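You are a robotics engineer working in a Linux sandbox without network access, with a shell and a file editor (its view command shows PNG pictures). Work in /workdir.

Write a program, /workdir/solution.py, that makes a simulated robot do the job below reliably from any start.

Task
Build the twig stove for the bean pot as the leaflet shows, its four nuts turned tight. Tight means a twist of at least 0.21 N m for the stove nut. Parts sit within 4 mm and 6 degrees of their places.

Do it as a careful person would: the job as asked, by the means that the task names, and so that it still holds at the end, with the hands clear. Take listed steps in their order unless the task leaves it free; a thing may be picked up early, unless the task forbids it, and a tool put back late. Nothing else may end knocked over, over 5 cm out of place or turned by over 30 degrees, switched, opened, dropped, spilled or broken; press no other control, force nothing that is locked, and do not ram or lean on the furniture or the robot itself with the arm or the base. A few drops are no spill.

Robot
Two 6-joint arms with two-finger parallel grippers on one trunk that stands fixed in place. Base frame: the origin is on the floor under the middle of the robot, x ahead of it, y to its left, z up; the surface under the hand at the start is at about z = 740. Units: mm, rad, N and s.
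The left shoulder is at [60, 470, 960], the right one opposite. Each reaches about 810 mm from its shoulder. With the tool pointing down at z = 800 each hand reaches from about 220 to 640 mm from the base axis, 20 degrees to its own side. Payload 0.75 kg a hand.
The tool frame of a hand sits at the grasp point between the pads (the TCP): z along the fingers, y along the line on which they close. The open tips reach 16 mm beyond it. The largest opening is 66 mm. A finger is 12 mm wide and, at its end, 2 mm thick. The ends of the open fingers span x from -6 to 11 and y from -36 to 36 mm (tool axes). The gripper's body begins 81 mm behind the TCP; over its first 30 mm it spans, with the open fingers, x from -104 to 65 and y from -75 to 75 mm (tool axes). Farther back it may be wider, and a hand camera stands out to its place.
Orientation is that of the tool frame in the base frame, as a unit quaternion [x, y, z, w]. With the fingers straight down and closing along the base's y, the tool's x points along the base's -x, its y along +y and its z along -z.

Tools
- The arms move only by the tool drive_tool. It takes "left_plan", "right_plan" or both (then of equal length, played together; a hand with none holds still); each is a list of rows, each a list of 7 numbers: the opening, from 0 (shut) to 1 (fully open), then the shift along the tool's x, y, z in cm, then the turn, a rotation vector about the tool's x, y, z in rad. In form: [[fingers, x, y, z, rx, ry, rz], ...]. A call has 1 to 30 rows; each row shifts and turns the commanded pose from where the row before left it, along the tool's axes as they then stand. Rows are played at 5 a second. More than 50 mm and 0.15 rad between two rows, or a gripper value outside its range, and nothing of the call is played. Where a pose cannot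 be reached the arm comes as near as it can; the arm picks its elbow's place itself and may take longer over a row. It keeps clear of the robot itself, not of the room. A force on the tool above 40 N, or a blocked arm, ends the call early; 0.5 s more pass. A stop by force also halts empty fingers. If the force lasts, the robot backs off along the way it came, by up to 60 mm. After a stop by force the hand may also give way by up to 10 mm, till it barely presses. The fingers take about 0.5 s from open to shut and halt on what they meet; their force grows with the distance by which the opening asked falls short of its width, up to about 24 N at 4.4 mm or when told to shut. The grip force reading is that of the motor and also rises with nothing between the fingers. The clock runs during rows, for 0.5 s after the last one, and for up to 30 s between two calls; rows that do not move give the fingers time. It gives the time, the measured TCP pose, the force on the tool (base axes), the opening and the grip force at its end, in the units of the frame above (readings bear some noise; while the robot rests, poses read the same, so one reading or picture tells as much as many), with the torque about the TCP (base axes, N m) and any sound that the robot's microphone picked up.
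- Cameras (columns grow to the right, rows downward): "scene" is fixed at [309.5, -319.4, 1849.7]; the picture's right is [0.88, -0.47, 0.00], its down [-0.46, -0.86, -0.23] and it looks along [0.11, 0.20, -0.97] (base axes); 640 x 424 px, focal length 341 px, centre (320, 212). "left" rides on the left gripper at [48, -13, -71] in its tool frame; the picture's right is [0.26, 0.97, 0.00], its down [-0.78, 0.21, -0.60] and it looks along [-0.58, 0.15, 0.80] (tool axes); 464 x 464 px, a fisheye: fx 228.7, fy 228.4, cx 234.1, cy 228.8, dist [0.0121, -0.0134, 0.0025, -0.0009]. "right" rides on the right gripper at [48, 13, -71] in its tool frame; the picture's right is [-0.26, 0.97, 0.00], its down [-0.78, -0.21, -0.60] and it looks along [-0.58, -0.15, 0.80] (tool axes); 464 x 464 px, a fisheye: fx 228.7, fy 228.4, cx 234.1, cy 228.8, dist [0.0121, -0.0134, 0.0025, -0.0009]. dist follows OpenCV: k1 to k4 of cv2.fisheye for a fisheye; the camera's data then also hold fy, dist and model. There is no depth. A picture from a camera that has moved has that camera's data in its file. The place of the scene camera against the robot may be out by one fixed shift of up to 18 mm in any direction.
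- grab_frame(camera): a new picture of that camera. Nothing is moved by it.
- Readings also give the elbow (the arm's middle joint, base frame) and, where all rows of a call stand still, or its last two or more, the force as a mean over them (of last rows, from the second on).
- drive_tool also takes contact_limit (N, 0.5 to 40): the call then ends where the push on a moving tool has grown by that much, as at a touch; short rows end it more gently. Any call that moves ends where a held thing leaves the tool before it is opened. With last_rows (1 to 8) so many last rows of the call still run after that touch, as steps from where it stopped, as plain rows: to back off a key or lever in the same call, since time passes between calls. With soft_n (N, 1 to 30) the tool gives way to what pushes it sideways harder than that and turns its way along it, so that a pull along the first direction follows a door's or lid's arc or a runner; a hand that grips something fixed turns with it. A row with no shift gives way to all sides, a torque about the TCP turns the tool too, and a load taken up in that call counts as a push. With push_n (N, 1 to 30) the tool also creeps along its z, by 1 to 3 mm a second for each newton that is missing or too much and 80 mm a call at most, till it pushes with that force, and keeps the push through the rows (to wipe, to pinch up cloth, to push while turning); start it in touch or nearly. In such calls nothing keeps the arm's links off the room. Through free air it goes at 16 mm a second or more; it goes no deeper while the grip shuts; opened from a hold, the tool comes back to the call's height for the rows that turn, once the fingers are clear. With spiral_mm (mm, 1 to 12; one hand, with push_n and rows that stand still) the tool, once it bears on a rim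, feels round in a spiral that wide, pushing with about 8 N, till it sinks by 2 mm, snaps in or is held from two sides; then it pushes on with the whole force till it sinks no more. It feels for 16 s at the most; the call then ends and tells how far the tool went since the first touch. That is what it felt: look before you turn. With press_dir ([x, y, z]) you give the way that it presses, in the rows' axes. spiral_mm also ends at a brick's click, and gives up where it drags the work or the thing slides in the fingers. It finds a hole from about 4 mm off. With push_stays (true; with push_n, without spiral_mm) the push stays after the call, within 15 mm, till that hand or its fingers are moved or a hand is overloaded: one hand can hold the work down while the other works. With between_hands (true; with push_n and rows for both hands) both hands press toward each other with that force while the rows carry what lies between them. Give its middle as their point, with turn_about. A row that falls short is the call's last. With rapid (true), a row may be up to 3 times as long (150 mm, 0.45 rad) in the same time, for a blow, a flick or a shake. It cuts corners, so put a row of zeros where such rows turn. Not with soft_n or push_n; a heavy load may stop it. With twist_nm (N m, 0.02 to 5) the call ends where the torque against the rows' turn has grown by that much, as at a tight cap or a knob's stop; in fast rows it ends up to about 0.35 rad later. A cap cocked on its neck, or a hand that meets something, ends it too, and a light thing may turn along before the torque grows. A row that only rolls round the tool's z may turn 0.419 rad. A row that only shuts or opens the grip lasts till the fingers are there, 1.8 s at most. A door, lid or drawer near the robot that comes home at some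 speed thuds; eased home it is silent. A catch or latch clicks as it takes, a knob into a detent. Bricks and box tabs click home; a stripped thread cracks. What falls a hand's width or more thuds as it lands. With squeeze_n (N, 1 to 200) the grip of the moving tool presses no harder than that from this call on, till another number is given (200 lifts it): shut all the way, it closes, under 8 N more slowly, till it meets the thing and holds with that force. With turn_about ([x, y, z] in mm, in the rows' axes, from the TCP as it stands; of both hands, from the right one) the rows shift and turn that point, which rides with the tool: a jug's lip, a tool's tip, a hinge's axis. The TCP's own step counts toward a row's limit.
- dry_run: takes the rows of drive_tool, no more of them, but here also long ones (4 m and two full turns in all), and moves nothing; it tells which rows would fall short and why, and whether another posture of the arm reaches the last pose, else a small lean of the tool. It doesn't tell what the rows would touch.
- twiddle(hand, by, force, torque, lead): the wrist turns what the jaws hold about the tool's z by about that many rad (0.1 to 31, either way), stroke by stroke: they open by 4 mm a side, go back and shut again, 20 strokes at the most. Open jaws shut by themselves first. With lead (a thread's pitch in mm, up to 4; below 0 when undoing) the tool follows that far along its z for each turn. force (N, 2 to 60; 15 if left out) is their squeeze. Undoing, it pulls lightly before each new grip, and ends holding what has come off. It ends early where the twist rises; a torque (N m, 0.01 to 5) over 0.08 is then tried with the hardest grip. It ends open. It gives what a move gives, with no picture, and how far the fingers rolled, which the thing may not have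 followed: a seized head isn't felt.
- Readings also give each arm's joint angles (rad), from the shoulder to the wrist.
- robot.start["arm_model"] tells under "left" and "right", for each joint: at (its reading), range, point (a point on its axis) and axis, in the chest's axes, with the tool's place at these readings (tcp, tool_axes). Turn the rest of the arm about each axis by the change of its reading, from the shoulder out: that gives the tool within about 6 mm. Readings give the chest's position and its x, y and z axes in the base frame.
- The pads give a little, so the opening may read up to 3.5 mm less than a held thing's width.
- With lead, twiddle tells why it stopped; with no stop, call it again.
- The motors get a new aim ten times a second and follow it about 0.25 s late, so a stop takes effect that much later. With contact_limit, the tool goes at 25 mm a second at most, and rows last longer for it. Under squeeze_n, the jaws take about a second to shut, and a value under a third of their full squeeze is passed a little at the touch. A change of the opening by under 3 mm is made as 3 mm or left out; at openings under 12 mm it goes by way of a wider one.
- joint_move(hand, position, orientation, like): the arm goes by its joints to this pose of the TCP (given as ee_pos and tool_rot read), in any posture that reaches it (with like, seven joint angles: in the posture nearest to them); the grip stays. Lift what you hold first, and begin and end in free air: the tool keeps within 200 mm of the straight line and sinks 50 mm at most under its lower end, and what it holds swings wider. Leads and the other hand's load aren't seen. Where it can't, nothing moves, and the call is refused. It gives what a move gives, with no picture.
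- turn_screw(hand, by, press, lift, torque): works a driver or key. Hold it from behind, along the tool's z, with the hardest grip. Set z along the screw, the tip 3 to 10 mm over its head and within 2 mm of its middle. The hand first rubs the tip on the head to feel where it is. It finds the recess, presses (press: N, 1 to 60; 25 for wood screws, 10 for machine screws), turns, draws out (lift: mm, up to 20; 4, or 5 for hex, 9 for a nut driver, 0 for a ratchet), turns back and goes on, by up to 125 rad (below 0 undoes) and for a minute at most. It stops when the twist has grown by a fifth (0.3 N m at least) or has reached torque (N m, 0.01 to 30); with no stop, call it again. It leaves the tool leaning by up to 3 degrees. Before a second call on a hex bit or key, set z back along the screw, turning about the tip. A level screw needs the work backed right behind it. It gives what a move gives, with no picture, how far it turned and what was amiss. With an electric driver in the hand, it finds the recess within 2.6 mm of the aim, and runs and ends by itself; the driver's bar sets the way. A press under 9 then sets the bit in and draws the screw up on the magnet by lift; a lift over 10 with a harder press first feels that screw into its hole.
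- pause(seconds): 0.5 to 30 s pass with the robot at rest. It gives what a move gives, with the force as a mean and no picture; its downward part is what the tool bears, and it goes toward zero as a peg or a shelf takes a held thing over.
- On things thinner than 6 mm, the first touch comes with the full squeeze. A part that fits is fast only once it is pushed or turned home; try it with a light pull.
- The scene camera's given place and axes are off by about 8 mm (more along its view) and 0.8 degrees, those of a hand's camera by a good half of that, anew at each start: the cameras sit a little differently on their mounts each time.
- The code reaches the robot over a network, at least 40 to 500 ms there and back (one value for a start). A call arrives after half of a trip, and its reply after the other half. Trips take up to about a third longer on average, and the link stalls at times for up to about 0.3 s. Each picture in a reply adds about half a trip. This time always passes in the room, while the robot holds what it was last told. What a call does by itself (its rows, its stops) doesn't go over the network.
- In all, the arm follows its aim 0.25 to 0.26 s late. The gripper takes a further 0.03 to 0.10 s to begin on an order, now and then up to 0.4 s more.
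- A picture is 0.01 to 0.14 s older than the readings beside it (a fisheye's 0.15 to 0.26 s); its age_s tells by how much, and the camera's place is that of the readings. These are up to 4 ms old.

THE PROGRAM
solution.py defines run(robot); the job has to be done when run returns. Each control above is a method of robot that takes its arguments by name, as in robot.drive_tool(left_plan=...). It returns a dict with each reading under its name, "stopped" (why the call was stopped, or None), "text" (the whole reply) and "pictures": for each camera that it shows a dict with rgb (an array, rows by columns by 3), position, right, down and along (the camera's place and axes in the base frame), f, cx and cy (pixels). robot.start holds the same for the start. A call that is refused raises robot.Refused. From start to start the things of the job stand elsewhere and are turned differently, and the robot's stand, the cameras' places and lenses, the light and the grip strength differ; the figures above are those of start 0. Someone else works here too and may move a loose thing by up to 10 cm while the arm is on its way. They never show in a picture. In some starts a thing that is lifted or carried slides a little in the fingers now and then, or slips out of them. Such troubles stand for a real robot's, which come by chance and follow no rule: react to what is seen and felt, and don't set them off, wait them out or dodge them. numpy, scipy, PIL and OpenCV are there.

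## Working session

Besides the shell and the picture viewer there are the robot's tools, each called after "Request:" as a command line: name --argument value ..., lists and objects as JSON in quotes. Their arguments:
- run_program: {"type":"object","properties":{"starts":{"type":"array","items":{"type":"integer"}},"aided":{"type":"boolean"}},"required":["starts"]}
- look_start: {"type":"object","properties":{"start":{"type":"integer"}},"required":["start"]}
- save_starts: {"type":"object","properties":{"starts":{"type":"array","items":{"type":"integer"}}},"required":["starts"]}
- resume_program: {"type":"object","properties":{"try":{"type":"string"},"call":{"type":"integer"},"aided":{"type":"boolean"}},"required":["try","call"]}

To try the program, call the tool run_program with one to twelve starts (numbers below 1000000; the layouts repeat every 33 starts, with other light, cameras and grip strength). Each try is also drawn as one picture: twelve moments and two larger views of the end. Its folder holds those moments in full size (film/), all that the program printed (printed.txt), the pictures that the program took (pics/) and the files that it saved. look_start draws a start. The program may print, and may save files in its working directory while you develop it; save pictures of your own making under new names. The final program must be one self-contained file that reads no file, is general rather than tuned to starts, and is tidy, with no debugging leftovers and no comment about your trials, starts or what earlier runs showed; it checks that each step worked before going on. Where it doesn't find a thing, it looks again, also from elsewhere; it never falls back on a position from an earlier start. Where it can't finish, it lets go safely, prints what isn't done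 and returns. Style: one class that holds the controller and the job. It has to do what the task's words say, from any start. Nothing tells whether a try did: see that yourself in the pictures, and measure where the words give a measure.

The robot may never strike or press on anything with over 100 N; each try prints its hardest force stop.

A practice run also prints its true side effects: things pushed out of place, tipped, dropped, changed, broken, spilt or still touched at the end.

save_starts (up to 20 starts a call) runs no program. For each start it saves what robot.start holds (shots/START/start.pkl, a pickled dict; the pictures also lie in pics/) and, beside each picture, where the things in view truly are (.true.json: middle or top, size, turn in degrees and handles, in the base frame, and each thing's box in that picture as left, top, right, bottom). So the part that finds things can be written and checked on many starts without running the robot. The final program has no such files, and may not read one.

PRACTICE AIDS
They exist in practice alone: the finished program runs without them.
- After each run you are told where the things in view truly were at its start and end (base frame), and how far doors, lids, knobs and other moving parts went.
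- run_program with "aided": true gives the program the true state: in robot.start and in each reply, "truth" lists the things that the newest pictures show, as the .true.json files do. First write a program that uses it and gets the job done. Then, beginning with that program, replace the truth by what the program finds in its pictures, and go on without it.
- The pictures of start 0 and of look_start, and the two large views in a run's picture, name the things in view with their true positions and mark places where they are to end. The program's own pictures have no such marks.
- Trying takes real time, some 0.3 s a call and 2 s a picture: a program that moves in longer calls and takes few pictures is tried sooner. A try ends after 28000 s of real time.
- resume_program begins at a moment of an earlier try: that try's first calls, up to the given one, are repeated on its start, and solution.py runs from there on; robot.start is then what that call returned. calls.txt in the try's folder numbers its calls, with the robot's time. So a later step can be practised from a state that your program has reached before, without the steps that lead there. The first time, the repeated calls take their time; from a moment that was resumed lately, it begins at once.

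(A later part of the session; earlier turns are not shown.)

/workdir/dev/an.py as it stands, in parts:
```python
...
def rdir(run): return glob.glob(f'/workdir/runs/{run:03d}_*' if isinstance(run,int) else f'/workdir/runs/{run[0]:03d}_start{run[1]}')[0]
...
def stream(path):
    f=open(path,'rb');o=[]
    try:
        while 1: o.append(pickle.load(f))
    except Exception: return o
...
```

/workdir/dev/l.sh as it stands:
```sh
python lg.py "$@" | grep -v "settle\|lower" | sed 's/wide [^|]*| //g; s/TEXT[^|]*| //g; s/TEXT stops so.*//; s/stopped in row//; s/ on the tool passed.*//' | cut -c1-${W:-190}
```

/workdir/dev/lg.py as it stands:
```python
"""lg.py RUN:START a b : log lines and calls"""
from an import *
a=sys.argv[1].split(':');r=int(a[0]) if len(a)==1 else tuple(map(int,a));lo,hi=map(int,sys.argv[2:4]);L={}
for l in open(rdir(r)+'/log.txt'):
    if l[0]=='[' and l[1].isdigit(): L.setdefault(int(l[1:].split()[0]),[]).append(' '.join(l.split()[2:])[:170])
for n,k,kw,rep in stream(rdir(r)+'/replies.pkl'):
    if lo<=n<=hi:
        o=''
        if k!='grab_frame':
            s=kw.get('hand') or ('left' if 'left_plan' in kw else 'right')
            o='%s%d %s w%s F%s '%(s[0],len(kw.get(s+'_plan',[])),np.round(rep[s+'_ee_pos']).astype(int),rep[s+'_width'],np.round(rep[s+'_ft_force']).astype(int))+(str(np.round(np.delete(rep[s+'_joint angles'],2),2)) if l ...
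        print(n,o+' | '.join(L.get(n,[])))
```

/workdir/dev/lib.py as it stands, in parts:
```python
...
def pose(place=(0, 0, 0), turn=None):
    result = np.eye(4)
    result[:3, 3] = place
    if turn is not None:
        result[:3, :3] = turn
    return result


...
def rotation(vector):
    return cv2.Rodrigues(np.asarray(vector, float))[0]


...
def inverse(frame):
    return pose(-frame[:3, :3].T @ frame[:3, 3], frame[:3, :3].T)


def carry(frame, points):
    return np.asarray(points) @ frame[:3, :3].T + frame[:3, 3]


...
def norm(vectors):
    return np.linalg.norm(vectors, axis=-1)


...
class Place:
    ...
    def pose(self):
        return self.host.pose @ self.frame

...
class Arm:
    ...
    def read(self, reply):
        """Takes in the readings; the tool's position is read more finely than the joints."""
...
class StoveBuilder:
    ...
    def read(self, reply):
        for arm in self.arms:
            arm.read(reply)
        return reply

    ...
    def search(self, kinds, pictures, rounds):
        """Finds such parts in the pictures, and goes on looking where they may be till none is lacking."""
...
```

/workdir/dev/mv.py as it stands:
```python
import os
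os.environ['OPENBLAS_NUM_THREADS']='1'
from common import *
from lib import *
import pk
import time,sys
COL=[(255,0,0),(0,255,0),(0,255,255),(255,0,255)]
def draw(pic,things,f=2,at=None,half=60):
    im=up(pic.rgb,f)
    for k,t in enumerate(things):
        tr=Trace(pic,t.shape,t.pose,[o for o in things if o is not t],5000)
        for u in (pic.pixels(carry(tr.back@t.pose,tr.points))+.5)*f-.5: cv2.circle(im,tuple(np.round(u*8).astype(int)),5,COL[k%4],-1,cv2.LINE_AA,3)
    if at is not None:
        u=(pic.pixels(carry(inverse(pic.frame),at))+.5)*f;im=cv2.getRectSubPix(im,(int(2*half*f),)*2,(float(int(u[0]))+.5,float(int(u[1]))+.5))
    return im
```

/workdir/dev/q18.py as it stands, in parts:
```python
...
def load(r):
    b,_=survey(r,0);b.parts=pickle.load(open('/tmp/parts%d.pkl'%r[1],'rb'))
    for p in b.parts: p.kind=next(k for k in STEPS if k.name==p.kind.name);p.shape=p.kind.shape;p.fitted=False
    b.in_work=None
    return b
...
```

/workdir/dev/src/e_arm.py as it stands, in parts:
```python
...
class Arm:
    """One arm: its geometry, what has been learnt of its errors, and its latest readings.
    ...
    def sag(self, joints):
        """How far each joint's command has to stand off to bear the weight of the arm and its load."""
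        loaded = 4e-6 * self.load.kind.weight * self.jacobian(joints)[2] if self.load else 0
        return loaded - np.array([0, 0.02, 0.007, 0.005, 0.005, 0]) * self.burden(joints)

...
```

View /workdir/view/a.png

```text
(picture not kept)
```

```bash
cd /workdir/dev; cat an.py; cat src/d_vision.py
```

```text
"""offline analysis of Dev runs"""
from mv import *
def rdir(run): return glob.glob(f'/workdir/runs/{run:03d}_*' if isinstance(run,int) else f'/workdir/runs/{run[0]:03d}_start{run[1]}')[0]
def lookn(run): return [int(f[-8:-4]) for f in sorted(glob.glob(rdir(run)+'/looks/*.pkl'))]
def look(run,n,arms=None):
    d=pickle.load(open(rdir(run)+'/looks/%04d.pkl'%n,'rb'));p=Picture(d['data']);a=Arm(d['side']);a.errors=d['errors'];a.mount=d['mount'];a.joints=d['joints'];a.width=d['width']
    if arms: b=arms[d['side']=='right'];a.errors=b.errors;a.mount=b.mount
    p.arm=a;p.joints=d['joints'];p.frame=a.tool@a.mount;p.n=n;p.truth=d['truth']
    for piece in Hand(d['width']).pieces(): p.cover(carry(inverse(a.mount),piece))
    return p
def stream(path):
    f=open(path,'rb');o=[]
    try:
        while 1: o.append(pickle.load(f))
    except Exception: return o
def ck(run,n=None):
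    fs=sorted(glob.glob(rdir(run)+'/ck_*.pkl'),key=lambda f:int(f.split('_')[-1][:-4]))
    return pickle.load(open(fs[-1] if n is None else fs[0] if n==0 else rdir(run)+'/ck_%d.pkl'%n,'rb'))
def lab(im,t):
    im=np.ascontiguousarray(im).copy();cv2.putText(im,str(t),(4,18),0,.6,(255,255,0),2);return im
def surveys():
    o={}
    for d in sorted(glob.glob('/workdir/runs/*/ck_*.pkl')):
        r,s=d.split('/')[-2].split('_start')
        if 19<=int(r)<=23: o[int(s)]=(int(r),int(s))
    return [o[k] for k in sorted(o)]
def filepic(f):
    d=json.load(open(f[:-4]+'.json'));d['rgb']=cv2.imread(f)[...,::-1];return Picture(d)
def survey(r,pics=True):
    c=ck(r);b=StoveBuilder.__new__(StoveBuilder);b.step=None;b.setbacks=0;b.__dict__.update(c);b.note=b.say=lambda *a:None
    for t,s in zip(b.fixtures,(TABLE_TOP,STAND,BOARD,BASE,LEAFLET,WALL_AND_SILL)): t.shape=s
    aside=min(b.board.pose[1,3],-18)
    if len(b.fixtures)<6: b.fixtures.append(Thing(WALL_AND_SILL,pose(Y*aside)))
    for a in b.arms: a.__dict__.update({**Arm(a.side).__dict__,**{k:v for k,v in a.__dict__.items() if k!='home'}})
    b.right.elbow_room=20-aside
    return b,[look(r,n,b.arms) for n in lookn(r)] if pics else None
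def truths(r):
    seen={}
    for n,k,kw,rep in stream(rdir(r)+'/replies.pkl'):
        for t in rep.get('truth') or []:
            if not any(u['name']==t['name'] and norm(np.subtract(u['centre'],t['centre']))<6 for u in seen.values()): seen[len(seen)]=t
    return list(seen.values())
def state(run,n=None):
    b=StoveBuilder.__new__(StoveBuilder);b.__dict__.update(ck(run,n));b.note=b.say=lambda *a:None;b.mark=lambda *a:None
    return b
# ---------------------------------------------------------------------------------- pictures

class Picture:
    """A camera's picture and its edges; `frame` is the pose of the camera."""

    DIRECTIONS = 8
    CONTRAST = 0.025
    PINHOLE = (1 / 3, 2 / 15, 17 / 315, 62 / 2835)

    def __init__(self, data):
        rgb = np.asarray(data["rgb"], np.float32)
        self.rgb = np.asarray(data["rgb"], np.uint8) #DEV
        axes = np.array([data["right"], data["down"], data["along"]]).T
        self.frame = pose(data["position"], Rotation.from_matrix(axes).as_matrix())
        self.focal = np.array([data["f"], data.get("fy", data["f"])], np.float32)
        self.centre = np.array([data["cx"], data["cy"]], np.float32)
        self.bend = np.float32([*data.get("dist", self.PINHOLE)[::-1], 1])
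        rows, columns = np.indices(rgb.shape[:2])
        self.clear = np.hypot(columns - self.centre[0], rows - self.centre[1]) < 1.065 * self.focal[0]
        self.clear[[0, 1, -2, -1]] = self.clear[:, [0, 1, -2, -1]] = False
        self.shade = cv2.GaussianBlur(np.log(rgb + 60), (0, 0), 0.6)
        self.arm = self.joints = None

    @property
    def eye(self):
        return self.frame[:3, 3]

    def cover(self, corners):
        """Masks what a convex piece with these corners hides."""
        depth = unit(corners.mean(0))
        flat = corners / (corners @ depth)[:, None]
        rim = flat[cv2.convexHull(np.float32(np.cross(flat, depth)[:, :2]), returnPoints=False)[:, 0]]
        rim = np.linspace(rim, np.roll(rim, -1, 0), 6, endpoint=False, axis=1).reshape(-1, 3)
        border = [np.round(self.pixels(rim)).astype(np.int32)]
        hidden = cv2.fillPoly(np.zeros(self.clear.shape, np.uint8), border, 1)
        self.clear &= cv2.polylines(hidden, border, True, 1, 5) == 0

    def pixels(self, points):
        """Where points of the camera's frame show."""
        aside = np.sqrt(points[..., 0] ** 2 + points[..., 1] ** 2 + 1e-12)
        angle = np.arctan2(aside, points[..., 2])
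        scale = angle * np.polyval(self.bend, np.minimum(angle, 1.4) ** 2) / aside
        return points[..., :2] * scale[..., None] * self.focal + self.centre

    def cells(self, pixels):
        rows, columns = self.clear.shape
        return (np.clip(pixels[..., 1] + 0.5, 0, rows - 1).astype(int),
                np.clip(pixels[..., 0] + 0.5, 0, columns - 1).astype(int))

    def shows(self, points, things=()):
        """Which points of the base frame are in view."""
        shown = self.clear[self.cells(self.pixels(carry(inverse(self.frame), points)))]
        shown[shown] = ~screened(points[shown], self.eye, things)
        return shown

    def _worth(self, strength):
        return strength ** 2 / (strength ** 2 + self.CONTRAST ** 2)

    @cached_property
    def edge_nearness(self):
        """For each direction, a map that is high on edges that face that way and fades off them."""
        across = cv2.Sobel(self.shade, -1, 1, 0, scale=1 / 8)
        down = cv2.Sobel(self.shade, -1, 0, 1, scale=1 / 8)
        mean = np.full((1, 3), 1 / 3)
        xx, yy, xy = (cv2.transform(a * b, mean) for a, b in ((across, across), (down, down), (across, down)))
        strength, facing = np.sqrt(xx + yy), np.arctan2(2 * xy, xx - yy) / 2
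        rows, columns = np.indices(strength.shape, np.float32)
        dx, dy = np.cos(facing), np.sin(facing)
        beside = np.maximum(cv2.remap(strength, columns + dx, rows + dy, cv2.INTER_LINEAR),
                            cv2.remap(strength, columns - dx, rows - dy, cv2.INTER_LINEAR))
        crest = (strength >= beside) & self.clear
        worth, facing = self._worth(strength[crest]), facing[crest]
        kernels = [cv2.getStructuringElement(kind, (3, 3)) for kind in (cv2.MORPH_CROSS, cv2.MORPH_RECT)]
        maps = np.zeros((self.DIRECTIONS, *strength.shape), np.float32)
        for index, layer in enumerate(maps):
            layer[crest] = worth * np.cos(facing - index * np.pi / self.DIRECTIONS) ** 8
            for kernel in kernels * 3:
                np.maximum(layer, 0.72 * cv2.dilate(layer, kernel), out=layer)
        maps[:, ~self.clear] = 0.2
        return maps

    def explained(self, things, width):
        """For each direction, a map of the strips along those edges of the things that face that way."""
        maps = np.zeros((self.DIRECTIONS, *self.clear.shape), np.uint8)
        for thing in things:
            maps[Trace(self, thing.shape, thing.pose, [other for other in things if other is not thing], 3000).cells] = 1
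        maps |= np.roll(maps, 1, 0) | np.roll(maps, -1, 0)
        return np.array([cv2.dilate(layer, np.ones((width, width))) for layer in maps], bool)

    def enclosure(self, known):
        """A map that is high inside small closed outlines, other than those of the known things."""
        narrow, long = [], []
        for index, layer in enumerate(np.maximum(self.edge_nearness - 0.3, 0) / 0.7 * ~self.explained(known, 7)):
            way, sides = rotation(Z * index * np.pi / self.DIRECTIONS)[:2, 0], []
            for reach in (15, -15, 26, -26):
                ends = np.round(26 + np.outer([2 * np.sign(reach), reach], way)).astype(int).tolist()
                sides.append(cv2.dilate(layer, cv2.line(np.zeros((53, 53), np.uint8), *ends, 1)).clip(0))
            narrow.append(np.sqrt(sides[0] * sides[1]))
            long.append((sides[2] + sides[3]) / 2)
        return np.sqrt(cv2.GaussianBlur(np.max(narrow * np.roll(long, self.DIRECTIONS // 2, 0), 0), (0, 0), 1.5))

    def edges_across(self, pixels, normals, reach):
        """Offsets and worth of the edges that cross each normal within so many pixels."""
        offsets = np.arange(-reach - 1, reach + 1.1, 0.5)
        line = pixels[:, None] + offsets[:, None] * normals[:, None]
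        aside = (normals[:, ::-1] * [1.2, -1.2])[:, None]
        left, middle, right = (cv2.remap(self.shade, (line + side * aside).astype(np.float32), None, cv2.INTER_CUBIC)
                               for side in (-1, 0, 1))
        profile = (left + middle + right) / 3
        strength = norm(profile[:, 2:] - profile[:, :-2]) / 3 ** 0.5
        skew = norm(right - left)[:, 2:-2] / 3 ** 0.5 / 2.4
        before, peak, after = strength[:, :-2], strength[:, 1:-1], strength[:, 2:]
        crest = (peak > before) & (peak >= after) & (skew < 0.7 * peak) & self.clear[self.cells(line[:, 2:-2])]
        worth = self._worth(peak) * crest * (peak / (strength.max(1, keepdims=True) + 1e-9)) ** 0.3
        places = offsets[2:-2] + crest * 0.25 * (after - before) / np.maximum(2 * peak - before - after, 1e-9)
        best = np.argsort(-worth, axis=1)[:, :3]
        return np.take_along_axis(places, best, 1), np.take_along_axis(worth, best, 1)


class Trace:
    """Evenly spread points of as much of a shape's outline as a picture can show."""

    def __init__(self, picture, shape, frame, others, most):
        self.picture, self.back = picture, inverse(picture.frame)
        eye, seen = carry(inverse(frame), picture.eye), self.back @ frame
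        points, runs = shape.outline(eye)
        pixels = picture.pixels(carry(seen, points))
        strokes = picture.pixels(carry(seen, points + runs)) - pixels
        lengths = norm(strokes) * picture.clear[picture.cells(pixels)]
        spacing = max(2.0, lengths.sum() / most)
        chosen = np.diff(np.floor(np.cumsum(np.minimum(lengths, spacing)) / spacing), prepend=0) > 0
        chosen[chosen] = ~shape.hides(points[chosen], eye)
        chosen[chosen] = ~screened(carry(frame, points[chosen]), picture.eye, others)
        self.points, self.runs = points[chosen], runs[chosen]
        self.length = np.maximum(lengths[chosen], spacing).sum()
        facing = np.arctan2(-strokes[chosen, 0], strokes[chosen, 1]) / np.pi
        self.facing = np.round(facing * picture.DIRECTIONS).astype(int) % picture.DIRECTIONS
        self.cells = (self.facing, *picture.cells(pixels[chosen]))

    def __len__(self):
        return len(self.points)

    def nearness(self, frames):
        """For each of some poses near the trace's own, how near its points lie to edges, summed up."""
        pixels = self.picture.pixels(carry_all(np.float32(self.back @ frames), np.float32(self.points)))
        return self.picture.edge_nearness[(self.facing, *self.picture.cells(pixels))].sum(1)

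    def project(self, frame):
        """Pixels and normals of the points, and how the pixels move with the pose."""
        frame = self.back @ frame
        seen = carry(frame, self.points)
        pixels = self.picture.pixels(seen)
        slope = np.stack([self.picture.pixels(seen + 0.01 * axis) - pixels for axis in frame[:3, :3].T], -1) * 100
        along = unit(np.einsum("nij,nj->ni", slope, self.runs))
        return pixels, along[:, ::-1] * [1, -1], np.concatenate([slope, np.cross(self.points[:, None], slope)], 2)

    def edges(self, frame, reach):
        """How the points move across the outline with the pose, and the edges that lie that way.

        At a short reach, an edge counts only for the line of the outline that it is nearest to.
        """
        pixels, normals, motion = self.project(frame)
        motion = np.einsum("ni,nij->nj", normals, motion)
        places, worth = self.picture.edges_across(pixels, normals, reach)
        if reach <= 3:
            pixels, normals = np.float32(pixels), np.float32(normals)
            tangents = normals[:, ::-1] * np.float32([1, -1])
            across, along = (ways @ pixels.T - (ways * pixels).sum(1, keepdims=True) for ways in (normals, tangents))
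            across *= (np.abs(along) < 0.6 * self.length / len(self)) & (np.abs(normals @ normals.T) > 0.9)
            worth *= places < 0.6 * np.where(across > 0.8, across, np.inf).min(1, keepdims=True)
            worth *= places > 0.6 * np.where(across < -0.8, across, -np.inf).max(1, keepdims=True)
        return motion, places, worth


class Match:
    """A shape's pose as fitted to pictures.

    `share` is how much of its visible outline lies on their edges, `length` that outline's length
    in pixels, `information` what the pictures alone tell of the pose, and `surprise` how far the
    pose is from the one expected, in squared deviations.
    """

    def __init__(self, frame, share=0.0, length=0.0, information=np.zeros((6, 6)), surprise=0.0):
        self.pose, self.share, self.length = frame, share, length
        self.information, self.surprise = information, surprise

    @property
    def merit(self):
        return self.share - 0.002 * self.surprise * (1 + self.surprise / 8)


class Fit:
    """Fits a shape to the edges of some pictures, near a guess of its pose with a given covariance."""

    def __init__(self, pictures, shape, guess, spread, others=()):
        self.pictures, self.shape, self.others = pictures, shape, others
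        self.guess, self.spread, self.firmness = guess, spread, np.linalg.inv(spread)

    def _traces(self, frame, most):
        most = max(100, most / max(1, len(self.pictures)))
        traces = (Trace(picture, self.shape, frame, self.others, most) for picture in self.pictures)
        return [trace for trace in traces if len(trace) >= 10]

    def _search(self, traces, count):
        """Promising poses, by annealed random search."""
        random, total = np.random.default_rng(0), sum(map(len, traces))
        root = np.linalg.cholesky(self.spread)
        scaled = np.vstack([trace.project(self.guess)[2] for trace in traces]).reshape(-1, 6) @ root
        sizes, ways = np.linalg.eigh(scaled.T @ scaled / total)
        sizes, root = np.sqrt(np.maximum(sizes, 1e-9)), root @ ways

        def frames(draws):
            changes = draws @ root.T
            return self.guess @ poses(changes[:, :3], Rotation.from_rotvec(changes[:, 3:]).as_matrix())

        def scores(draws):
            tried = frames(draws)
            return sum(trace.nearness(tried) for trace in traces) / total - 0.002 * (draws ** 2).sum(1)

        draws = random.normal(size=(int(np.clip(12 * np.prod(1 + sizes / 2), 200, 2500)), 6))
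        draws[0] = 0
        values = scores(draws)
        for keep, tries, stride in ((24, 16, 3.0), (14, 20, 2.0), (8, 24, 1.2), (count, 30, 0.7)):
            leaders = []
            for index in np.argsort(-values)[:200]:
                if len(leaders) < keep and (norm((draws[leaders] - draws[index]) * sizes) > 2.5).all():
                    leaders.append(index)
            steps = random.normal(size=(len(leaders), tries, 6)) * np.minimum(0.6 * stride / sizes, 0.6)
            steps[:, 0] = 0
            trials = draws[leaders, None] + steps
            values = scores(trials.reshape(-1, 6)).reshape(-1, tries)
            draws, values = trials[np.arange(len(leaders)), values.argmax(1)], values.max(1)
        return list(frames(draws[values > 0.8 * values.max() - 0.01]))

    def _settle(self, traces, frame, widths):
        """Draws the outline onto the nearest edges, heeding ever nearer ones."""
        edges = [trace.edges(frame, round(2 * widths[0] + 1)) for trace in traces]
        motion, places, worth = (np.vstack(column) for column in zip(*edges))
        before, change = to_change(inverse(self.guess) @ frame), np.zeros(6)
        trust = min(1.0, 150 / len(places)) / 0.6 ** 2
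        for width in widths:
            misses = places - (motion @ change)[:, None]
            likely = worth * np.exp(-0.5 * (misses / width) ** 2)
            weights = likely / (likely.sum(1, keepdims=True) + 0.15) * trust
            information = motion.T @ (weights.sum(1)[:, None] * motion)
            pull = motion.T @ (weights * misses).sum(1) - self.firmness @ (before + change)
            change = change + np.linalg.solve(information + self.firmness, pull)
        share = (worth * np.exp(-0.5 * ((places - (motion @ change)[:, None]) / 0.9) ** 2)).max(1).mean()
        length, total = sum(trace.length for trace in traces), before + change
        return Match(frame @ from_change(change), share, length, information, total @ self.firmness @ total)

    def best(self, rivals=4):
        """The best match, after so many rival poses have been followed up."""
        few, traces = self._traces(self.guess, 220), self._traces(self.guess, 450)
        if not few or not traces:
            return Match(self.guess)
        starts = self._search(few, rivals) + [self.guess]
        best = max((self._settle(traces, start, (2, 2, 1.5, 1.5, 1, 1, 1)) for start in starts), key=merit)
        traces = self._traces(best.pose, 900)
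        if not traces:
            return Match(self.guess)
        for widths in ((1.5, 1.5, 1.2, 1, 1), (1, 0.8, 0.7, 0.7), (0.7, 0.7, 0.7)):
            best = self._settle(traces, best.pose, widths)
        return best


def merit(match):
    return match.merit


def support(match):
    """How much more of the pictures' edges the match explains than chance would."""
    return (match.share - 0.33) * match.length


def scan(pictures, shape, stances, places, others=(), most=60):
    """Tries each stance of the shape at all of some neighbouring places; gives scores and poses, best first."""
    found = []
    for stance in stances:
        frames = poses(places + stance[:3, 3], stance[:3, :3])
        traces = [Trace(picture, shape, pose(places.mean(0)) @ stance, others, most) for picture in pictures]
        scores = sum(trace.nearness(frames) for trace in traces) / (sum(map(len, traces)) + 10)
        found.append((scores.max(), frames[scores.argmax()]))
    return sorted(found, key=lambda pair: -pair[0])
```

```bash
cd /workdir/dev; cat > q35.py <<'E'
"""errors of the wall's estimated pose against the base, at hover (aided runs)"""
from an import *
import re
def truthof(r,n): return pickle.load(open(rdir(r)+'/looks/%04d.pkl'%n,'rb'))['truth']
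def basepose(t):
    b=[x for x in t if x['name']=='stove base']
    if not b: return None
    b=b[0];R=rotation(Z*(b['yaw']+90)*DEG);return pose(np.array(b['centre'])-R@[-23.65,0,69.3],R)
if __name__=='__main__':
  for s in map(int,sys.argv[2:]):
    r=(int(sys.argv[1]),s);ms=stream(rdir(r)+'/marks.pkl');L=open(rdir(r)+'/log.txt').read().split('\n')
    hov=[int(l[1:].split()[0]) for l in L if 'CHECKPOINT hover' in l]
    for h in hov:
        ns=sorted({m[0] for m in ms if m[0]>h})[:2];out=[]
        for n in ns:
            w=[m for m in ms if m[0]==n and abs(m[1].bounds[1,2]-99)<.1];b=[m for m in ms if m[0]==n and abs(m[1].bounds[1,2]-139)<.1]
            if not w or not b: continue
            t=truthof(r,n);B=basepose(t)
            if B is None: continue
            E=B@inverse(b[-1][2])@w[0][2];c=carry(E,WALL.middle)
            tw=min((x for x in t if x['name'] in('stove wall','stove front')),key=lambda x:norm(c-x['centre']))
            cam=carry(inverse(w[0][2]),0*Z)
            out.append('%d e%s tilt %.1f/%s h%s'%(n,(E[:3,:3].T@(c-tw['centre'])*[np.sign(cam[0]),1,1]).round(1),np.arccos(E[2,2])/DEG,tw['tilt'],np.diff(tw['foot_top_z'])[0]))
        if out:
            end=next((l for l in L if l and int(l[1:].split()[0])>h and ('inserted' in l or 'SETBACK' in l)),'')
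            print(s,' | '.join(out),'cam',cam.round(),end.split('stove')[-1][5:9])
E
python q35.py 58 107 108 109 111 112 114 139 134
```

```text
107 207 e[ 0.9  0.1 -2.6] tilt 1.5/1 h101.0 | 211 e[ 0.2  1.5 -5.5] tilt 0.3/1 h100.0 cam [-35.  18. 172.]  0 3
107 243 e[-0.4  1.   1.1] tilt 1.2/0 h100.0 | 248 e[-1.3  0.6  1.2] tilt 1.3/1 h100.0 cam [ 31.  17. 174.]  0 4
107 281 e[-3.3 -0.4 -4.4] tilt 1.1/1 h101.0 | 284 e[-3.6  1.1 -3.3] tilt 1.8/1 h102.0 cam [-120.   19.  103.]  0 1
107 315 e[ 0.8  0.7 -3.4] tilt 0.8/0 h99.0 | 320 e[ 0.2  0.3 -3.6] tilt 0.3/1 h99.0 cam [ 35. -18. 171.] t 0 
108 428 e[-1.3  1.1  3. ] tilt 1.1/1 h101.0 | 431 e[-1.   1.8  2.1] tilt 0.8/1 h99.0 cam [-36.  18. 184.]  0 7
108 458 e[ 1.9 -1.9  1.7] tilt 2.0/1 h100.0 | 463 e[ 1.2 -1.1  1.1] tilt 1.4/1 h101.0 cam [-16. -18. 184.]  0 8
108 490 e[ 0.3 -0.3 -1.4] tilt 1.2/0 h99.0 | 494 e[ 0.8 -0.4 -2.2] tilt 0.4/0 h100.0 cam [-70.  19. 160.]  0 4
108 528 e[ 0.6 -0.7  1.4] tilt 2.3/1 h102.0 | 533 e[ 0.3 -0.6 -0.8] tilt 1.5/1 h100.0 cam [  4. -11. 190.]  0 4
108 577 e[ 0.1 -0.   2.4] tilt 1.4/0 h100.0 | 580 e[-0.4  1.1  3. ] tilt 1.8/2 h104.0 cam [-67.  18. 159.] t 0 
109 315 e[ 0.3 -0.3 -0.6] tilt 0.4/0 h100.0 | 320 e[-0.   0.4 -1.5] tilt 0.7/1 h100.0 cam [-46.  18. 175.]  0 -
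109 352 e[ 0.3  1.  -0.3] tilt 2.6/2 h104.0 | 356 e[ 1.3  0.5 -0.9] tilt 0.5/1 h101.0 cam [-46.  17. 173.]  0 5
111 174 e[ 0.6 -0.6  0.7] tilt 1.1/1 h101.0 | 178 e[-0.8  0.9  1.1] tilt 0.7/0 h100.0 cam [-43.  18. 173.]  0 3
111 208 e[-0.9  0.6  0.6] tilt 1.0/1 h100.0 | 212 e[-0.3  1.2  1.3] tilt 2.2/0 h100.0 cam [ 11.  18. 177.]  0 4
111 242 e[-1.3 -1.  -0.3] tilt 0.8/1 h100.0 | 246 e[-0.6  0.4 -0.5] tilt 1.5/0 h99.0 cam [ 15.  18. 175.]  0 3
111 278 e[ 0.1 -0.5 -0.9] tilt 0.6/1 h99.0 | 282 e[-0.3  0.3 -0.4] tilt 0.5/1 h100.0 cam [-43.  18. 170.] t 0 
112 274 e[ 0.4  0.5 -1.2] tilt 1.7/0 h99.0 | 278 e[ 1.3 -0.4 -0.8] tilt 1.0/1 h102.0 cam [-36.   8. 169.]  0 1
112 309 e[-12.5  -1.5 -12.6] tilt 8.5/9 h114.0 | 314 e[-9.7  0.  -8.6] tilt 2.2/1 h102.0 cam [ 12.  10. 184.]  has
112 374 e[ 1.8 -0.3 -3.9] tilt 10.5/13 h125.0 | 378 e[ 2.6 -0.3 -4.9] tilt 1.6/3 h106.0 cam [ 10.   9. 180.]  doe
112 449 e[-3.9 -0.3 -2.4] tilt 2.0/2 h102.0 | 453 e[-2.4 -0.8 -1.8] tilt 2.0/2 h104.0 cam [-14.   8. 171.]  has
112 503 e[4.9 0.2 1.3] tilt 4.7/6 h110.0 | 508 e[ 2.2  0.6 -0.9] tilt 1.6/3 h106.0 cam [-18.   8. 163.]  1 8
112 557 e[-2.3 -1.9  2.6] tilt 8.4/9 h120.0 | 560 e[-0.  -1.3 -0.6] tilt 0.1/1 h101.0 cam [-22. -14. 192.]  0 5
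112 588 e[-1.5 -0.4 -0.8] tilt 0.4/1 h101.0 | 591 e[-1.2 -1.1 -0.7] tilt 0.2/1 h101.0 cam [-39.   8. 165.] t 0 
114 188 e[-2.   0.8  1. ] tilt 1.3/1 h101.0 | 192 e[-1.4 -0.3  0.8] tilt 2.5/2 h103.0 cam [-35.  16. 179.]  0 2
114 224 e[4.  2.3 5. ] tilt 2.7/1 h102.0 | 229 e[4.4 0.4 8.2] tilt 1.1/1 h101.0 cam [ 31.  15. 180.]  has
114 272 e[-5.1  0.3  2.9] tilt 2.2/3 h105.0 | 277 e[-2.2  0.8  2.7] tilt 1.3/0 h99.0 cam [ -2.  15. 186.]  2 4
114 330 e[ 5.5 -1.4  6.5] tilt 0.3/3 h106.0 | 335 e[ 5.1 -2.6  7.3] tilt 1.1/2 h104.0 cam [-28. -15. 184.]  has
114 379 e[-1.1  0.1  1.1] tilt 2.1/4 h108.0 | 383 e[ 0.2 -0.4  0.6] tilt 1.5/1 h102.0 cam [ 11. -16. 191.]  2 6
114 437 e[ 4.7 -3.   6.7] tilt 3.3/1 h101.0 | 442 e[ 6.5 -5.1  4.7] tilt 3.0/1 h101.0 cam [-30. -15. 179.]  doe
114 516 e[-0.7  0.1  1.9] tilt 0.9/1 h103.0 | 520 e[-1.4  0.1  1. ] tilt 0.8/1 h100.0 cam [ 35. -16. 187.]  2 5
114 569 e[ 1.7 -4.5  4.6] tilt 1.1/3 h107.0 | 574 e[3.4 0.1 5. ] tilt 0.3/2 h103.0 cam [-23. -16. 183.]  has
114 633 e[-0.8  0.9 -0.9] tilt 3.3/4 h109.0 | 636 e[-0.7  0.3 -0.7] tilt 0.3/1 h101.0 cam [ 21. -16. 188.]  0 4
114 665 e[ 2.2 -4.1  4.1] tilt 0.3/3 h105.0 | 670 e[3.2 0.  5.3] tilt 0.9/1 h102.0 cam [-28. -15. 177.]  doe
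114 730 e[-3.2 -0.4  3.3] tilt 4.6/6 h112.0 | 734 e[-3.6  0.   2.9] tilt 1.4/2 h101.0 cam [  9. -15. 191.]  has
114 752 e[-1.2 -0.9  2.2] tilt 1.1/2 h104.0 | 756 e[-0.9 -0.8  1.6] tilt 1.2/1 h101.0 cam [ 14. -16. 192.]  2 4
139 292 e[-0.1  0.6 -1.1] tilt 1.5/1 h100.0 | 296 e[-0.1  0.4 -1.9] tilt 2.2/1 h102.0 cam [-16.  14. 177.]  0 3
139 325 e[-0.4  0.2  0.1] tilt 1.0/1 h102.0 | 330 e[-1.   0.5  0.1] tilt 1.1/1 h102.0 cam [-63.  12. 153.]  0 3
139 359 e[-0.2 -1.3 -2.3] tilt 0.7/0 h99.0 | 362 e[-0.1 -0.7 -2.3] tilt 0.9/1 h100.0 cam [-32. -12. 183.]  0 6
139 394 e[-2.6 -0.8 -6.1] tilt 1.8/2 h103.0 | 399 e[-2.   0.1 -4.8] tilt 2.2/2 h103.0 cam [-116.   14.  108.]  0 2
139 429 e[ 1.3  0.8 -1.9] tilt 2.2/1 h100.0 | 432 e[ 2.1  0.5 -2.1] tilt 1.5/1 h101.0 cam [ 12. -13. 177.] t 0 
134 346 e[ 0.4  2.2 -0.6] tilt 1.7/3 h106.0 | 351 e[ 0.9  1.4 -0.4] tilt 0.7/2 h103.0 cam [-18.  10. 180.]  0 5
134 380 e[0.2 0.3 1.5] tilt 1.3/2 h104.0 | 384 e[ 0.1  0.8 -0.2] tilt 1.4/2 h103.0 cam [-58.  10. 156.]  0 5
134 412 e[ 0.6 -0.8 -3.1] tilt 1.1/1 h101.0 | 415 e[ 0.9 -0.1 -1.3] tilt 0.2/1 h99.0 cam [-41. -13. 185.]  0 5
134 446 e[ 0.6 -1.1 -0.5] tilt 2.5/2 h104.0 | 451 e[-0.8 -0.5 -0.2] tilt 6.9/6 h112.0 cam [-115.   10.   97.]  has
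```

```bash
cd /workdir/dev; python lg.py 58:134 440 466 | sed 's/TEXT stops[^|]*//; s/| drift.*//' | cut -c1-150 | head -18; echo; W=250 sh l.sh 58:112 298 372 | grep -E '\*|SETBACK|hold|put|gripped|hover' | sed 's/| drift [^|]*//' | cut -c1-170; cat > /tmp/e.py <<'E'
import glob,re
tot=0
for d in sorted(glob.glob('/workdir/runs/0[345]*')):
    try: L=open(d+'/log.txt').read().split('\n')
    except: continue
    kind=None
    for i,l in enumerate(L):
        m=re.search(r'\* move (\w+ \w+)',l)
        if m: kind=m.group(1)
        if 'gripped' in l: tot+=1;g=int(l[1:].split()[0])
        if 'SETBACK' in l and 'held thing left' in l:
            n=int(l[1:].split()[0])
            print(d[14:].replace('_start',':'),n,kind.split()[-1],'+%d'%(n-g),end='; ')
print(tot)
E
python - < /tmp/e.py
```

```text
440 r1 [ 522 -305  854] w18.7 F[2 2 0] | settle [-2.01 -1.28 -4.91]
441 r1 [ 522 -306  854] w2.9 F[2 2 1] | gripped 2.9 2.6 22.4
442 r12 [ 521 -306  884] w2.9 F[ 1  2 -8] 
443 hold 2.9 0.79 556 2.34 [ 5.2 -0.5 0.2 -0.5 0.2 0.2] | put 1.88 3
444 r30 [519 -12 998] w2.9 F[2 2 0] 
445 r5 [518 -12 967] w2.9 F[-1 -1  0] | CHECKPOINT hover | joints [ 0.58 0.77 0.94 0.86 1.03 -1.3 ]
446 hold 2.9 0.84 557 3.67 [ 4.7 -0.6 1. -0.5 1.7 0. ] 
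447 r5 [518  -8 965] w2.9 F[7 5 3] | settle [ 8.05 -4.19 10.64]
448 r5 [522 -12 966] w2.9 F[-13  -8  -4] | settle [5.41 1.33 9.4 ]
449 r5 [524 -10 968] w2.9 F[-7 -4 -3] | settle [4.51 0.33 7.99]
450 r1 [525 -10 968] w2.9 F[-15  -8  -4] | settle [ 3.51 -0.03 8.2 ]
451 hold 2.9 0.81 546 12.25 [ 4.4 -0.5 0.6 -0.5 6.8 1.1] 
452 r6 [523 -11 964] w2.9 F[12  9 -4] | lower 104.0 [ 5.05 -1.49 -96.91] [12.5 8.8 -3.9]
453 r1 [523 -11 963] w2.9 F[ 4  4 -3] | lower 101.0 [ 4.41 -2.36 -97.13] [ 4.5 3.7 -3.4]
454 r1 [523 -11 963] w2.9 F[11  7 -1] | lower 98.0 [ 4.59 -2.51 -97.24] [10.9 6.8 -0.6]
455 r1 [523 -11 963] w2.9 F[12  7  1] | lower 95.0 [ 4.13 -3.12 -97.4 ] [11.5 7.3 1.1]
456 r1 [522 -12 963] w2.9 F[11  8  2] | lower 92.0 [ 4.09 -3.1 -97.67] [10.9 7.5 2.5]
457 r1 [522 -12 964] w2.9 F[11  9  3] | lower 89.0 [ 3.76 -3.35 -98.03] [10.9 8.9 2.8]

304 r1 [ 508 -370  847] w2.4 F[-5 -1  0] gripped 2.4 2.6 29.0
306 hold 2.4 0.78 777 16.12 [-1.6 -2.4 12.8 3.9 6.9 2.8] | put 1.48 3
308 r2 [526 -60 988] w2.4 F[2 1 1] CHECKPOINT hover | joints [0.65 0.84 0.53 0.24 1.45 2.15]
309 hold 2.4 0.59 683 17.33 [ 2.8 -1.4 14.1 -0.2 0.8 -0.1] 
314 hold 2.4 0.65 688 12.49 [ 3.1 -1.2 12.2 -0.5 -0.6 -0.6] 
326 hold 2.4 0.58 664 7.59 [ 3.2 -1.1 11.4 -0.2 -1.1 -0.2] | in 0 79.79 9.13 [ 0.93 -1.42 0.01]
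331 hold 2.4 0.59 718 6.76 [ 5.4 -0.8 9.4 -0.3 -2.7 -0.7] 
344 hold 2.4 0.62 712 9.11 [ 5. -0.6 6.9 -0.8 -1.5 -1.2] | in 1 77.26 1.64 [-0.82 0.46 -0.53]
348 hold 2.4 0.68 695 15.69 [ 7.4 -0.2 -0.6 -0.9 -4.2 -0.7] | down 1 31.9 0.54 [ 2.39 0.48 -0.23] | SETBACK the stove wall has slid in the fingers
357 drift 0.82 720.29 0.47 [-1.2 -1.3 0.2 -0.1 0. -0.2] | * base 0.55 4482.83 [-0.4 0.5 0.7 0.3 0.5 -0.6]
362 drift 0.6 1326.31 3.08 [-2.2 0.8 0. 0.1 0.3 0.4] | * found stove wall 0.0 0.0 [0. 0. 0. 0. 0. 0.] | in seat 0.65 463.11 9.08 | CHECKPOINT fitted stove wall | * move s
367 r1 [ 523 -450  848] w2.4 F[13  0  8] gripped 2.4 2.6 29.2
369 hold 2.4 0.69 798 18.05 [-6.6 -2.1 6.6 3.7 11. 2.9] | put inf None | SETBACK the stove wall can't be put down as it is held
372 r0 [ 521 -450  915] w2.4 F[ 1  0 -8] put 5.26 3
046:37 205 wall +3; 049:34 56 bar +4; 049:34 98 bar +7; 049:34 112 pan +3; 049:37 154 brick +1; 049:37 377 wall +44; 049:42 486 wall +107; 050:34 111 grate +1; 050:34 493 nut +3; 050:37 69 pan +5; 050:37 305 wall +3; 050:42 372 top +8; 050:61 283 brick +1; 050:61 304 brick +1; 051:37 138 brick +1; 051:39 128 grate +6; 051:39 577 wall +1; 051:43 944 nut +42; 051:43 964 nut +62; 051:55 179 grate +5; 051:55 200 grate +4; 051:61 303 brick +3; 052:42 272 nut +7; 052:43 470 nut +60; 052:55 147 nut +9; 052:55 168 nut +6; 053:70 785 bar +3; 053:90 505 nut +3; 055:101 974 rest +3; 058:108 57 pan +3; 058:108 560 front +1; 058:109 384 wall +3; 058:111 765 bar +1; 058:112 884 nut +3; 058:112 1048 rest +3; 058:114 807 wall +1; 058:114 832 wall +4; 058:139 817 rest +1; 1070
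```

```bash
cd /workdir/dev; sed -n '/^class Arm/,$p' src/e_arm.py; cat > /tmp/e.py <<'E'
from an import *
r=(58,134);a=Arm('right')
for n,arms in stream(rdir(r)+'/moves.pkl'):
    if 436<=n<=456:
        c,j,lead,w,f=arms[1];print(n,j.round(2),((c-a.sag(j)-j)*1000).round(),(lead*1000).round())
E
python - < /tmp/e.py
```

```text
class Arm:
    """One arm: its geometry, what has been learnt of its errors, and its latest readings.

    The six joints are waist, shoulder, elbow, forearm roll, wrist pitch and wrist roll. To get them
    to their `target`, their `command` allows for sag and runs ahead by a `lead` against friction.
    `trim` shifts the tool's goals by as much as it still misses them.
    """

    UPPER, CRANK, FORE, HAND = 305.85, 0.19595, 300.0, 199.8
    LOW = np.array([-2.4, -0.21, 0.36, -2.9, 0.3, -2.95])
    HIGH = np.array([2.4, 1.19, 2.8, 2.9, 2.16, 2.95])
    MOUNT = pose((48.3, 12.9, -70.6), Rotation.from_matrix(
        [[-0.25668, -0.77553, -0.57677], [0.9665, -0.20576, -0.15345], [0.00033, -0.59684, 0.80236]]).as_matrix())
    LINK = Shape(rods=[(0, 0, 45, -40, 300)])
    ERROR_SPREAD = np.array([0.02, 0.03, 0.03, 0.04, 0.04, 0.08, 0.015, 0.015, 0.015, 0.015])

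    def __init__(self, side):
        self.side = side
        self.sign = 1 if side == "right" else -1
        self.signs = np.array([self.sign, 1, 1, self.sign, 1, self.sign])
        self.shoulder = np.array([60, -470 * self.sign, 960.0])
        self.mount = np.diag([1, self.sign, 1, 1]) @ self.MOUNT @ np.diag([self.sign, 1, 1, 1])
        self.errors = np.zeros(10)
        self.joints = self.target = self.lead = self.command = np.zeros(6)
        self.trim = self.force = np.zeros(3)
        self.twist = 0.0
        self.width = self.opening = 66.0
        self.load = self.grip = self.hold = None
        self.home, self.parked = pose((355, -455 * self.sign, 965), DOWN), True
        self.elbow_room = np.inf

    def links(self, joints):
        """The frames of the six joints and of the tool, by the drawings."""
        frame, frames = pose(self.shoulder), []
        reaches = (0, 0, self.UPPER, self.FORE, 0, 0)
        for axis, reach, angle in zip((Z, Y, Y, Z, Y, Z), reaches, joints + self.CRANK * np.array([0, 1, -1, 0, 0, 0])):
            frame = frame @ pose(Z * reach, rotation(axis * angle))
            frames.append(frame)
        return frames + [frame @ pose(Z * self.HAND)]

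    def jacobian(self, joints, point=(0, 0, 0)):
        """How a point of the tool shifts, and the tool turns, with each joint."""
        *frames, tool = self.links(joints)
        axes = np.array([frame[:3, column] for frame, column in zip(frames, (2, 1, 1, 2, 1, 2))])
        return np.hstack([np.cross(axes, carry(tool, point) - np.array(frames)[:, :3, 3]), axes]).T

    def burden(self, joints):
        """Roughly how hard the arm's weight turns each joint, in parts of the most that it can."""
        _, shoulder, elbow, roll, pitch, _ = joints.T
        level, steep = np.sin(shoulder + elbow), np.cos(shoulder + elbow)
        on_elbow = level + 0.3 * (steep * np.sin(pitch) * np.cos(roll) + level * np.cos(pitch))
        return np.array([0 * level, 0.8 * np.sin(shoulder + self.CRANK) + 0.5 * on_elbow, on_elbow,
                         -level * np.sin(pitch) * np.sin(roll),
                         level * np.cos(pitch) * np.cos(roll) + steep * np.sin(pitch), 0 * level]).T

    def bend(self, joints):
        """By how much the joints truly stand beyond their readings."""
        return self.errors[:6] + np.r_[0, self.errors[6:], 0] * self.burden(joints)

    def tool_at(self, joints):
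        return self.links(joints + self.bend(joints))[-1]

    @property
    def tool(self):
        return self.tool_at(self.joints)

    def tools_at(self, path):
        return np.array([self.tool_at(joints) for joints in path])

    def bulk(self):
        """The arm and its hand as things that can be in the way."""
        _, upper, fore, *_, tool = self.links(self.joints + self.bend(self.joints))
        return [Thing(self.LINK, upper), Thing(self.LINK, fore), Thing(GRIPPER, tool),
                Thing(Hand(self.width).fingers(), tool)]

    def balls(self):
        """Balls in the tool's frame that cover the hand and what it holds."""
        balls = Hand(max(self.width, self.opening)).balls(self.sign)
        if self.load:
            balls = np.vstack([balls, self.load.shape.balls @ self.hold.T + np.r_[self.hold[:3, 3], 0]])
        return balls

    def solve(self, tools):
        """The joint readings for one or more true poses of the tool; the elbow is straight if they are too far."""
        wrist = self.wrist(tools)
        cosine = np.clip((norm(wrist) ** 2 - self.UPPER ** 2 - self.FORE ** 2) / (2 * self.UPPER * self.FORE), -1, 1)
        waist, elbow = np.arctan2(wrist[..., 1], wrist[..., 0]), np.arccos(cosine)
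        shoulder = (np.arctan2(norm(wrist[..., :2]), wrist[..., 2])
                    - np.arctan2(self.FORE * np.sin(elbow), self.UPPER + self.FORE * cosine))
        rest = Rotation.from_euler("zy", -np.stack([waist, shoulder + elbow], -1)).as_matrix() @ tools[..., :3, :3]
        true = np.stack([waist, shoulder - self.CRANK, elbow + self.CRANK, np.arctan2(rest[..., 1, 2], rest[..., 0, 2]),
                         np.arccos(np.clip(rest[..., 2, 2], -1, 1)), np.arctan2(rest[..., 2, 1], -rest[..., 2, 0])], -1)
        return true - self.bend(true - self.bend(true))

    def wrist(self, tools):
        return tools[..., :3, 3] - self.HAND * tools[..., :3, 2] - self.shoulder

    def leaned(self, tool):
        """This pose of the tool; at the end of the reach, leaned back about the load's foot or the fingertips."""
        pivot, axis = pose(carry(tool, self.hold[:3, 3] if self.load else PINCH)), unit(np.cross(self.wrist(tool), Z))
        tools = np.array([pivot @ turned(axis * angle * DEG) @ inverse(pivot) @ tool for angle in np.linspace(0, 5, 21)])
        _, shoulder, elbow, *_ = self.solve(tools[:-1]).T
        return tools[np.sum((shoulder > 1.15) | (elbow < 0.52))]

    def rise(self, joints, height):
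        """The joints' way straight up to this height; it bends inward rather than straighten the elbow."""
        tool = self.tool_at(joints)
        climb = height - tool[2, 3]
        if climb < 1:
            return [joints]
        tools = np.array([raised(tool, step) for step in np.linspace(0, climb, int(climb / 20) + 2)[1:]])
        wrists, reach = self.wrist(tools), max(592, norm(self.wrist(tool)))
        excess = norm(wrists[:, :2]) - np.sqrt(reach ** 2 - wrists[:, 2] ** 2)
        tools[:, :2, 3] -= unit(wrists[:, :2]) * np.maximum(excess, 0)[:, None]
        return [joints, *np.clip(self.solve(tools), self.LOW + 0.04, self.HIGH - 0.04)]

    def leeway(self, joints):
        """How far the joints are from the nearest of their limits, or from taking the elbow to the wall."""
        outward = -self.sign * np.sin(joints[..., 0]) * (100 + self.UPPER * np.sin(joints[..., 1] + self.CRANK))
        limits = np.minimum((joints - self.LOW) * [1, 1, 0.45, 1, 1, 1], self.HIGH - joints).min(-1)
        return np.minimum(limits, (self.elbow_room - outward) / 150)

    def sag(self, joints):
        """How far each joint's command has to stand off to bear the weight of the arm and its load."""
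        loaded = 4e-6 * self.load.kind.weight * self.jacobian(joints)[2] if self.load else 0
        return loaded - np.array([0, 0.02, 0.007, 0.005, 0.005, 0]) * self.burden(joints)

    def slack(self, joints):
        """How far each joint's command has to run ahead to overcome its friction."""
        return (np.array([2.5, 5, 4, 3, 4, 1.5]) + np.array([0, 10, 4, 2, 2, 0]) * np.abs(self.burden(joints))) / 1000

    def read(self, reply):
        """Takes in the readings; the tool's position is read more finely than the joints."""
        joints = np.delete(reply[f"{self.side}_joint angles"], 2) * self.signs
        miss = reply[f"{self.side}_ee_pos"] - self.links(joints)[-1][:3, 3]
        joints = joints + np.linalg.pinv(self.jacobian(joints)[:3]) @ miss
        self.joints, self.width = joints, reply[f"{self.side}_width"]
        self.force = np.array(reply[f"{self.side}_ft_force"])
        self.twist = reply[f"{self.side}_torque"][2]
        if self.load:
            self.load.pose = self.tool @ self.hold

    def overload(self, joints, weight, point):
        """By how much the arm and a weight at this point are a greater burden than the shoulder can lift."""
        return self.burden(joints)[..., 1] + weight * norm((point - self.shoulder)[:2]) / 7000 - 1.62

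    def eased(self, joints):
        """These joint angles; but while the shoulder can't lift, other joints stand in for its short moves upward."""
        if not self.load or self.overload(self.joints, self.load.kind.weight, self.load.middle) < 0:
            return joints
        lack = np.clip(self.joints[1] - joints[1], 0, 0.04)
        motion = self.jacobian(joints, self.hold[:3, 3])[:3]
        waist, elbow, pitch = -lack * np.linalg.solve(motion[:, ::2], motion[:, 1])
        return joints + [waist, max(lack - 0.015, 0), elbow, 0, pitch, 0]

    def row(self, before, after):
        """The shift (cm) and the turn of the tool from one command to another."""
        return to_change(inverse(self.links(before)[-1]) @ self.links(after)[-1]) / [10, 10, 10, 1, 1, 1]

    def commands(self, path):
        """Moves the target along the path, and gives the commands that make the joints follow it."""
        result = []
        for joints in path:
            slack = self.slack(joints)
            self.target, self.lead = joints, np.clip(self.lead + 4 * (joints - self.target), -slack, slack)
            result.append(np.clip(self.eased(joints) + self.sag(joints) + self.lead, self.LOW, self.HIGH))
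        return result


436 [ 0.51  0.35  2.14 -2.05  0.47  2.33] [ -3. -18. -19.  29.  -2. -25.] [ -1. -11.  -7.   4.  -5.  -2.]
437 [ 0.51  0.41  2.14 -2.15  0.51  2.44] [ -3.  -1.  -1.  16.  -2. -14.] [-1. 13.  7. -3.  5.  2.]
438 [ 0.51  0.41  2.14 -2.12  0.5   2.42] [ -4. -24. -10.   7.  -6.  -3.] [-2. -7.  0.  3. -5. -2.]
439 [ 0.51  0.39  2.14 -2.13  0.49  2.42] [ -2. -21. -17.  35.  -0. -27.] [ -2. -13.  -7.   3.  -5.  -2.]
440 [ 0.51  0.39  2.14 -2.14  0.5   2.43] [ -5.  -6.   1.  19.   1. -19.] [-2. -2.  7. -3.  4.  2.]
441 [ 0.51  0.39  2.14 -2.14  0.5   2.43] [ -4.  -6.   1.  22.   1. -23.] [-2. -2.  7. -3.  4.  2.]
442 [ 0.5   0.3   2.13 -1.92  0.43  2.18] [ -5. -30. -17.  12.   2.  -9.] [ -2. -13.  -8.   4.  -5.  -2.]
444 [ 0.58  0.76  0.85  0.82  1.1  -1.21] [ -3.  15. -32.   6.   3.  17.] [ 2. 17.  9.  4. -4. -2.]
445 [ 0.58  0.77  0.94  0.86  1.03 -1.3 ] [ -4.  15. -28.   2.   6.  14.] [ 2. 17.  9.  4. -4. -2.]
447 [ 0.58  0.78  0.96  0.92  1.01 -1.35] [-12.  11. -15. -11.   4.  17.] [-2. 17.  9.  4. -4. -2.]
448 [ 0.57  0.79  0.91  0.89  1.05 -1.32] [-13.   5. -26.  -2.  -1.   9.] [-2. 17. -9. -4.  4.  2.]
449 [ 0.57  0.8   0.89  0.88  1.06 -1.3 ] [-14.   7. -34.  -4.  -1.   5.] [-2. 17. -9. -4.  4.  2.]
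450 [ 0.57  0.81  0.88  0.88  1.06 -1.29] [-14.   7. -34.  -3.   2.  -3.] [-2. 17. -9. -4.  4.  2.]
452 [ 0.56  0.79  0.97  1.03  1.02 -1.44] [-15. -28. -14.   6. -10. -13.] [ -2. -17.   8.   4.  -4.  -2.]
453 [ 0.56  0.79  0.98  1.04  1.01 -1.44] [-15. -18. -17.  -3.  -5. -13.] [ -2. -12.   8.   4.  -4.  -2.]
454 [ 0.55  0.79  0.99  1.04  1.01 -1.45] [-16. -16.  -9.  -1. -10. -17.] [ -2. -10.   8.   4.  -4.  -2.]
455 [ 0.55  0.79  0.99  1.06  1.   -1.47] [-17. -12.  -9.  -8.  -8. -12.] [-2. -9.  8.  4. -4. -2.]
456 [ 0.55  0.78  1.01  1.07  1.   -1.48] [-18.  -7. -11. -11.  -5.  -8.] [-2. -9.  8.  4. -4. -2.]
```

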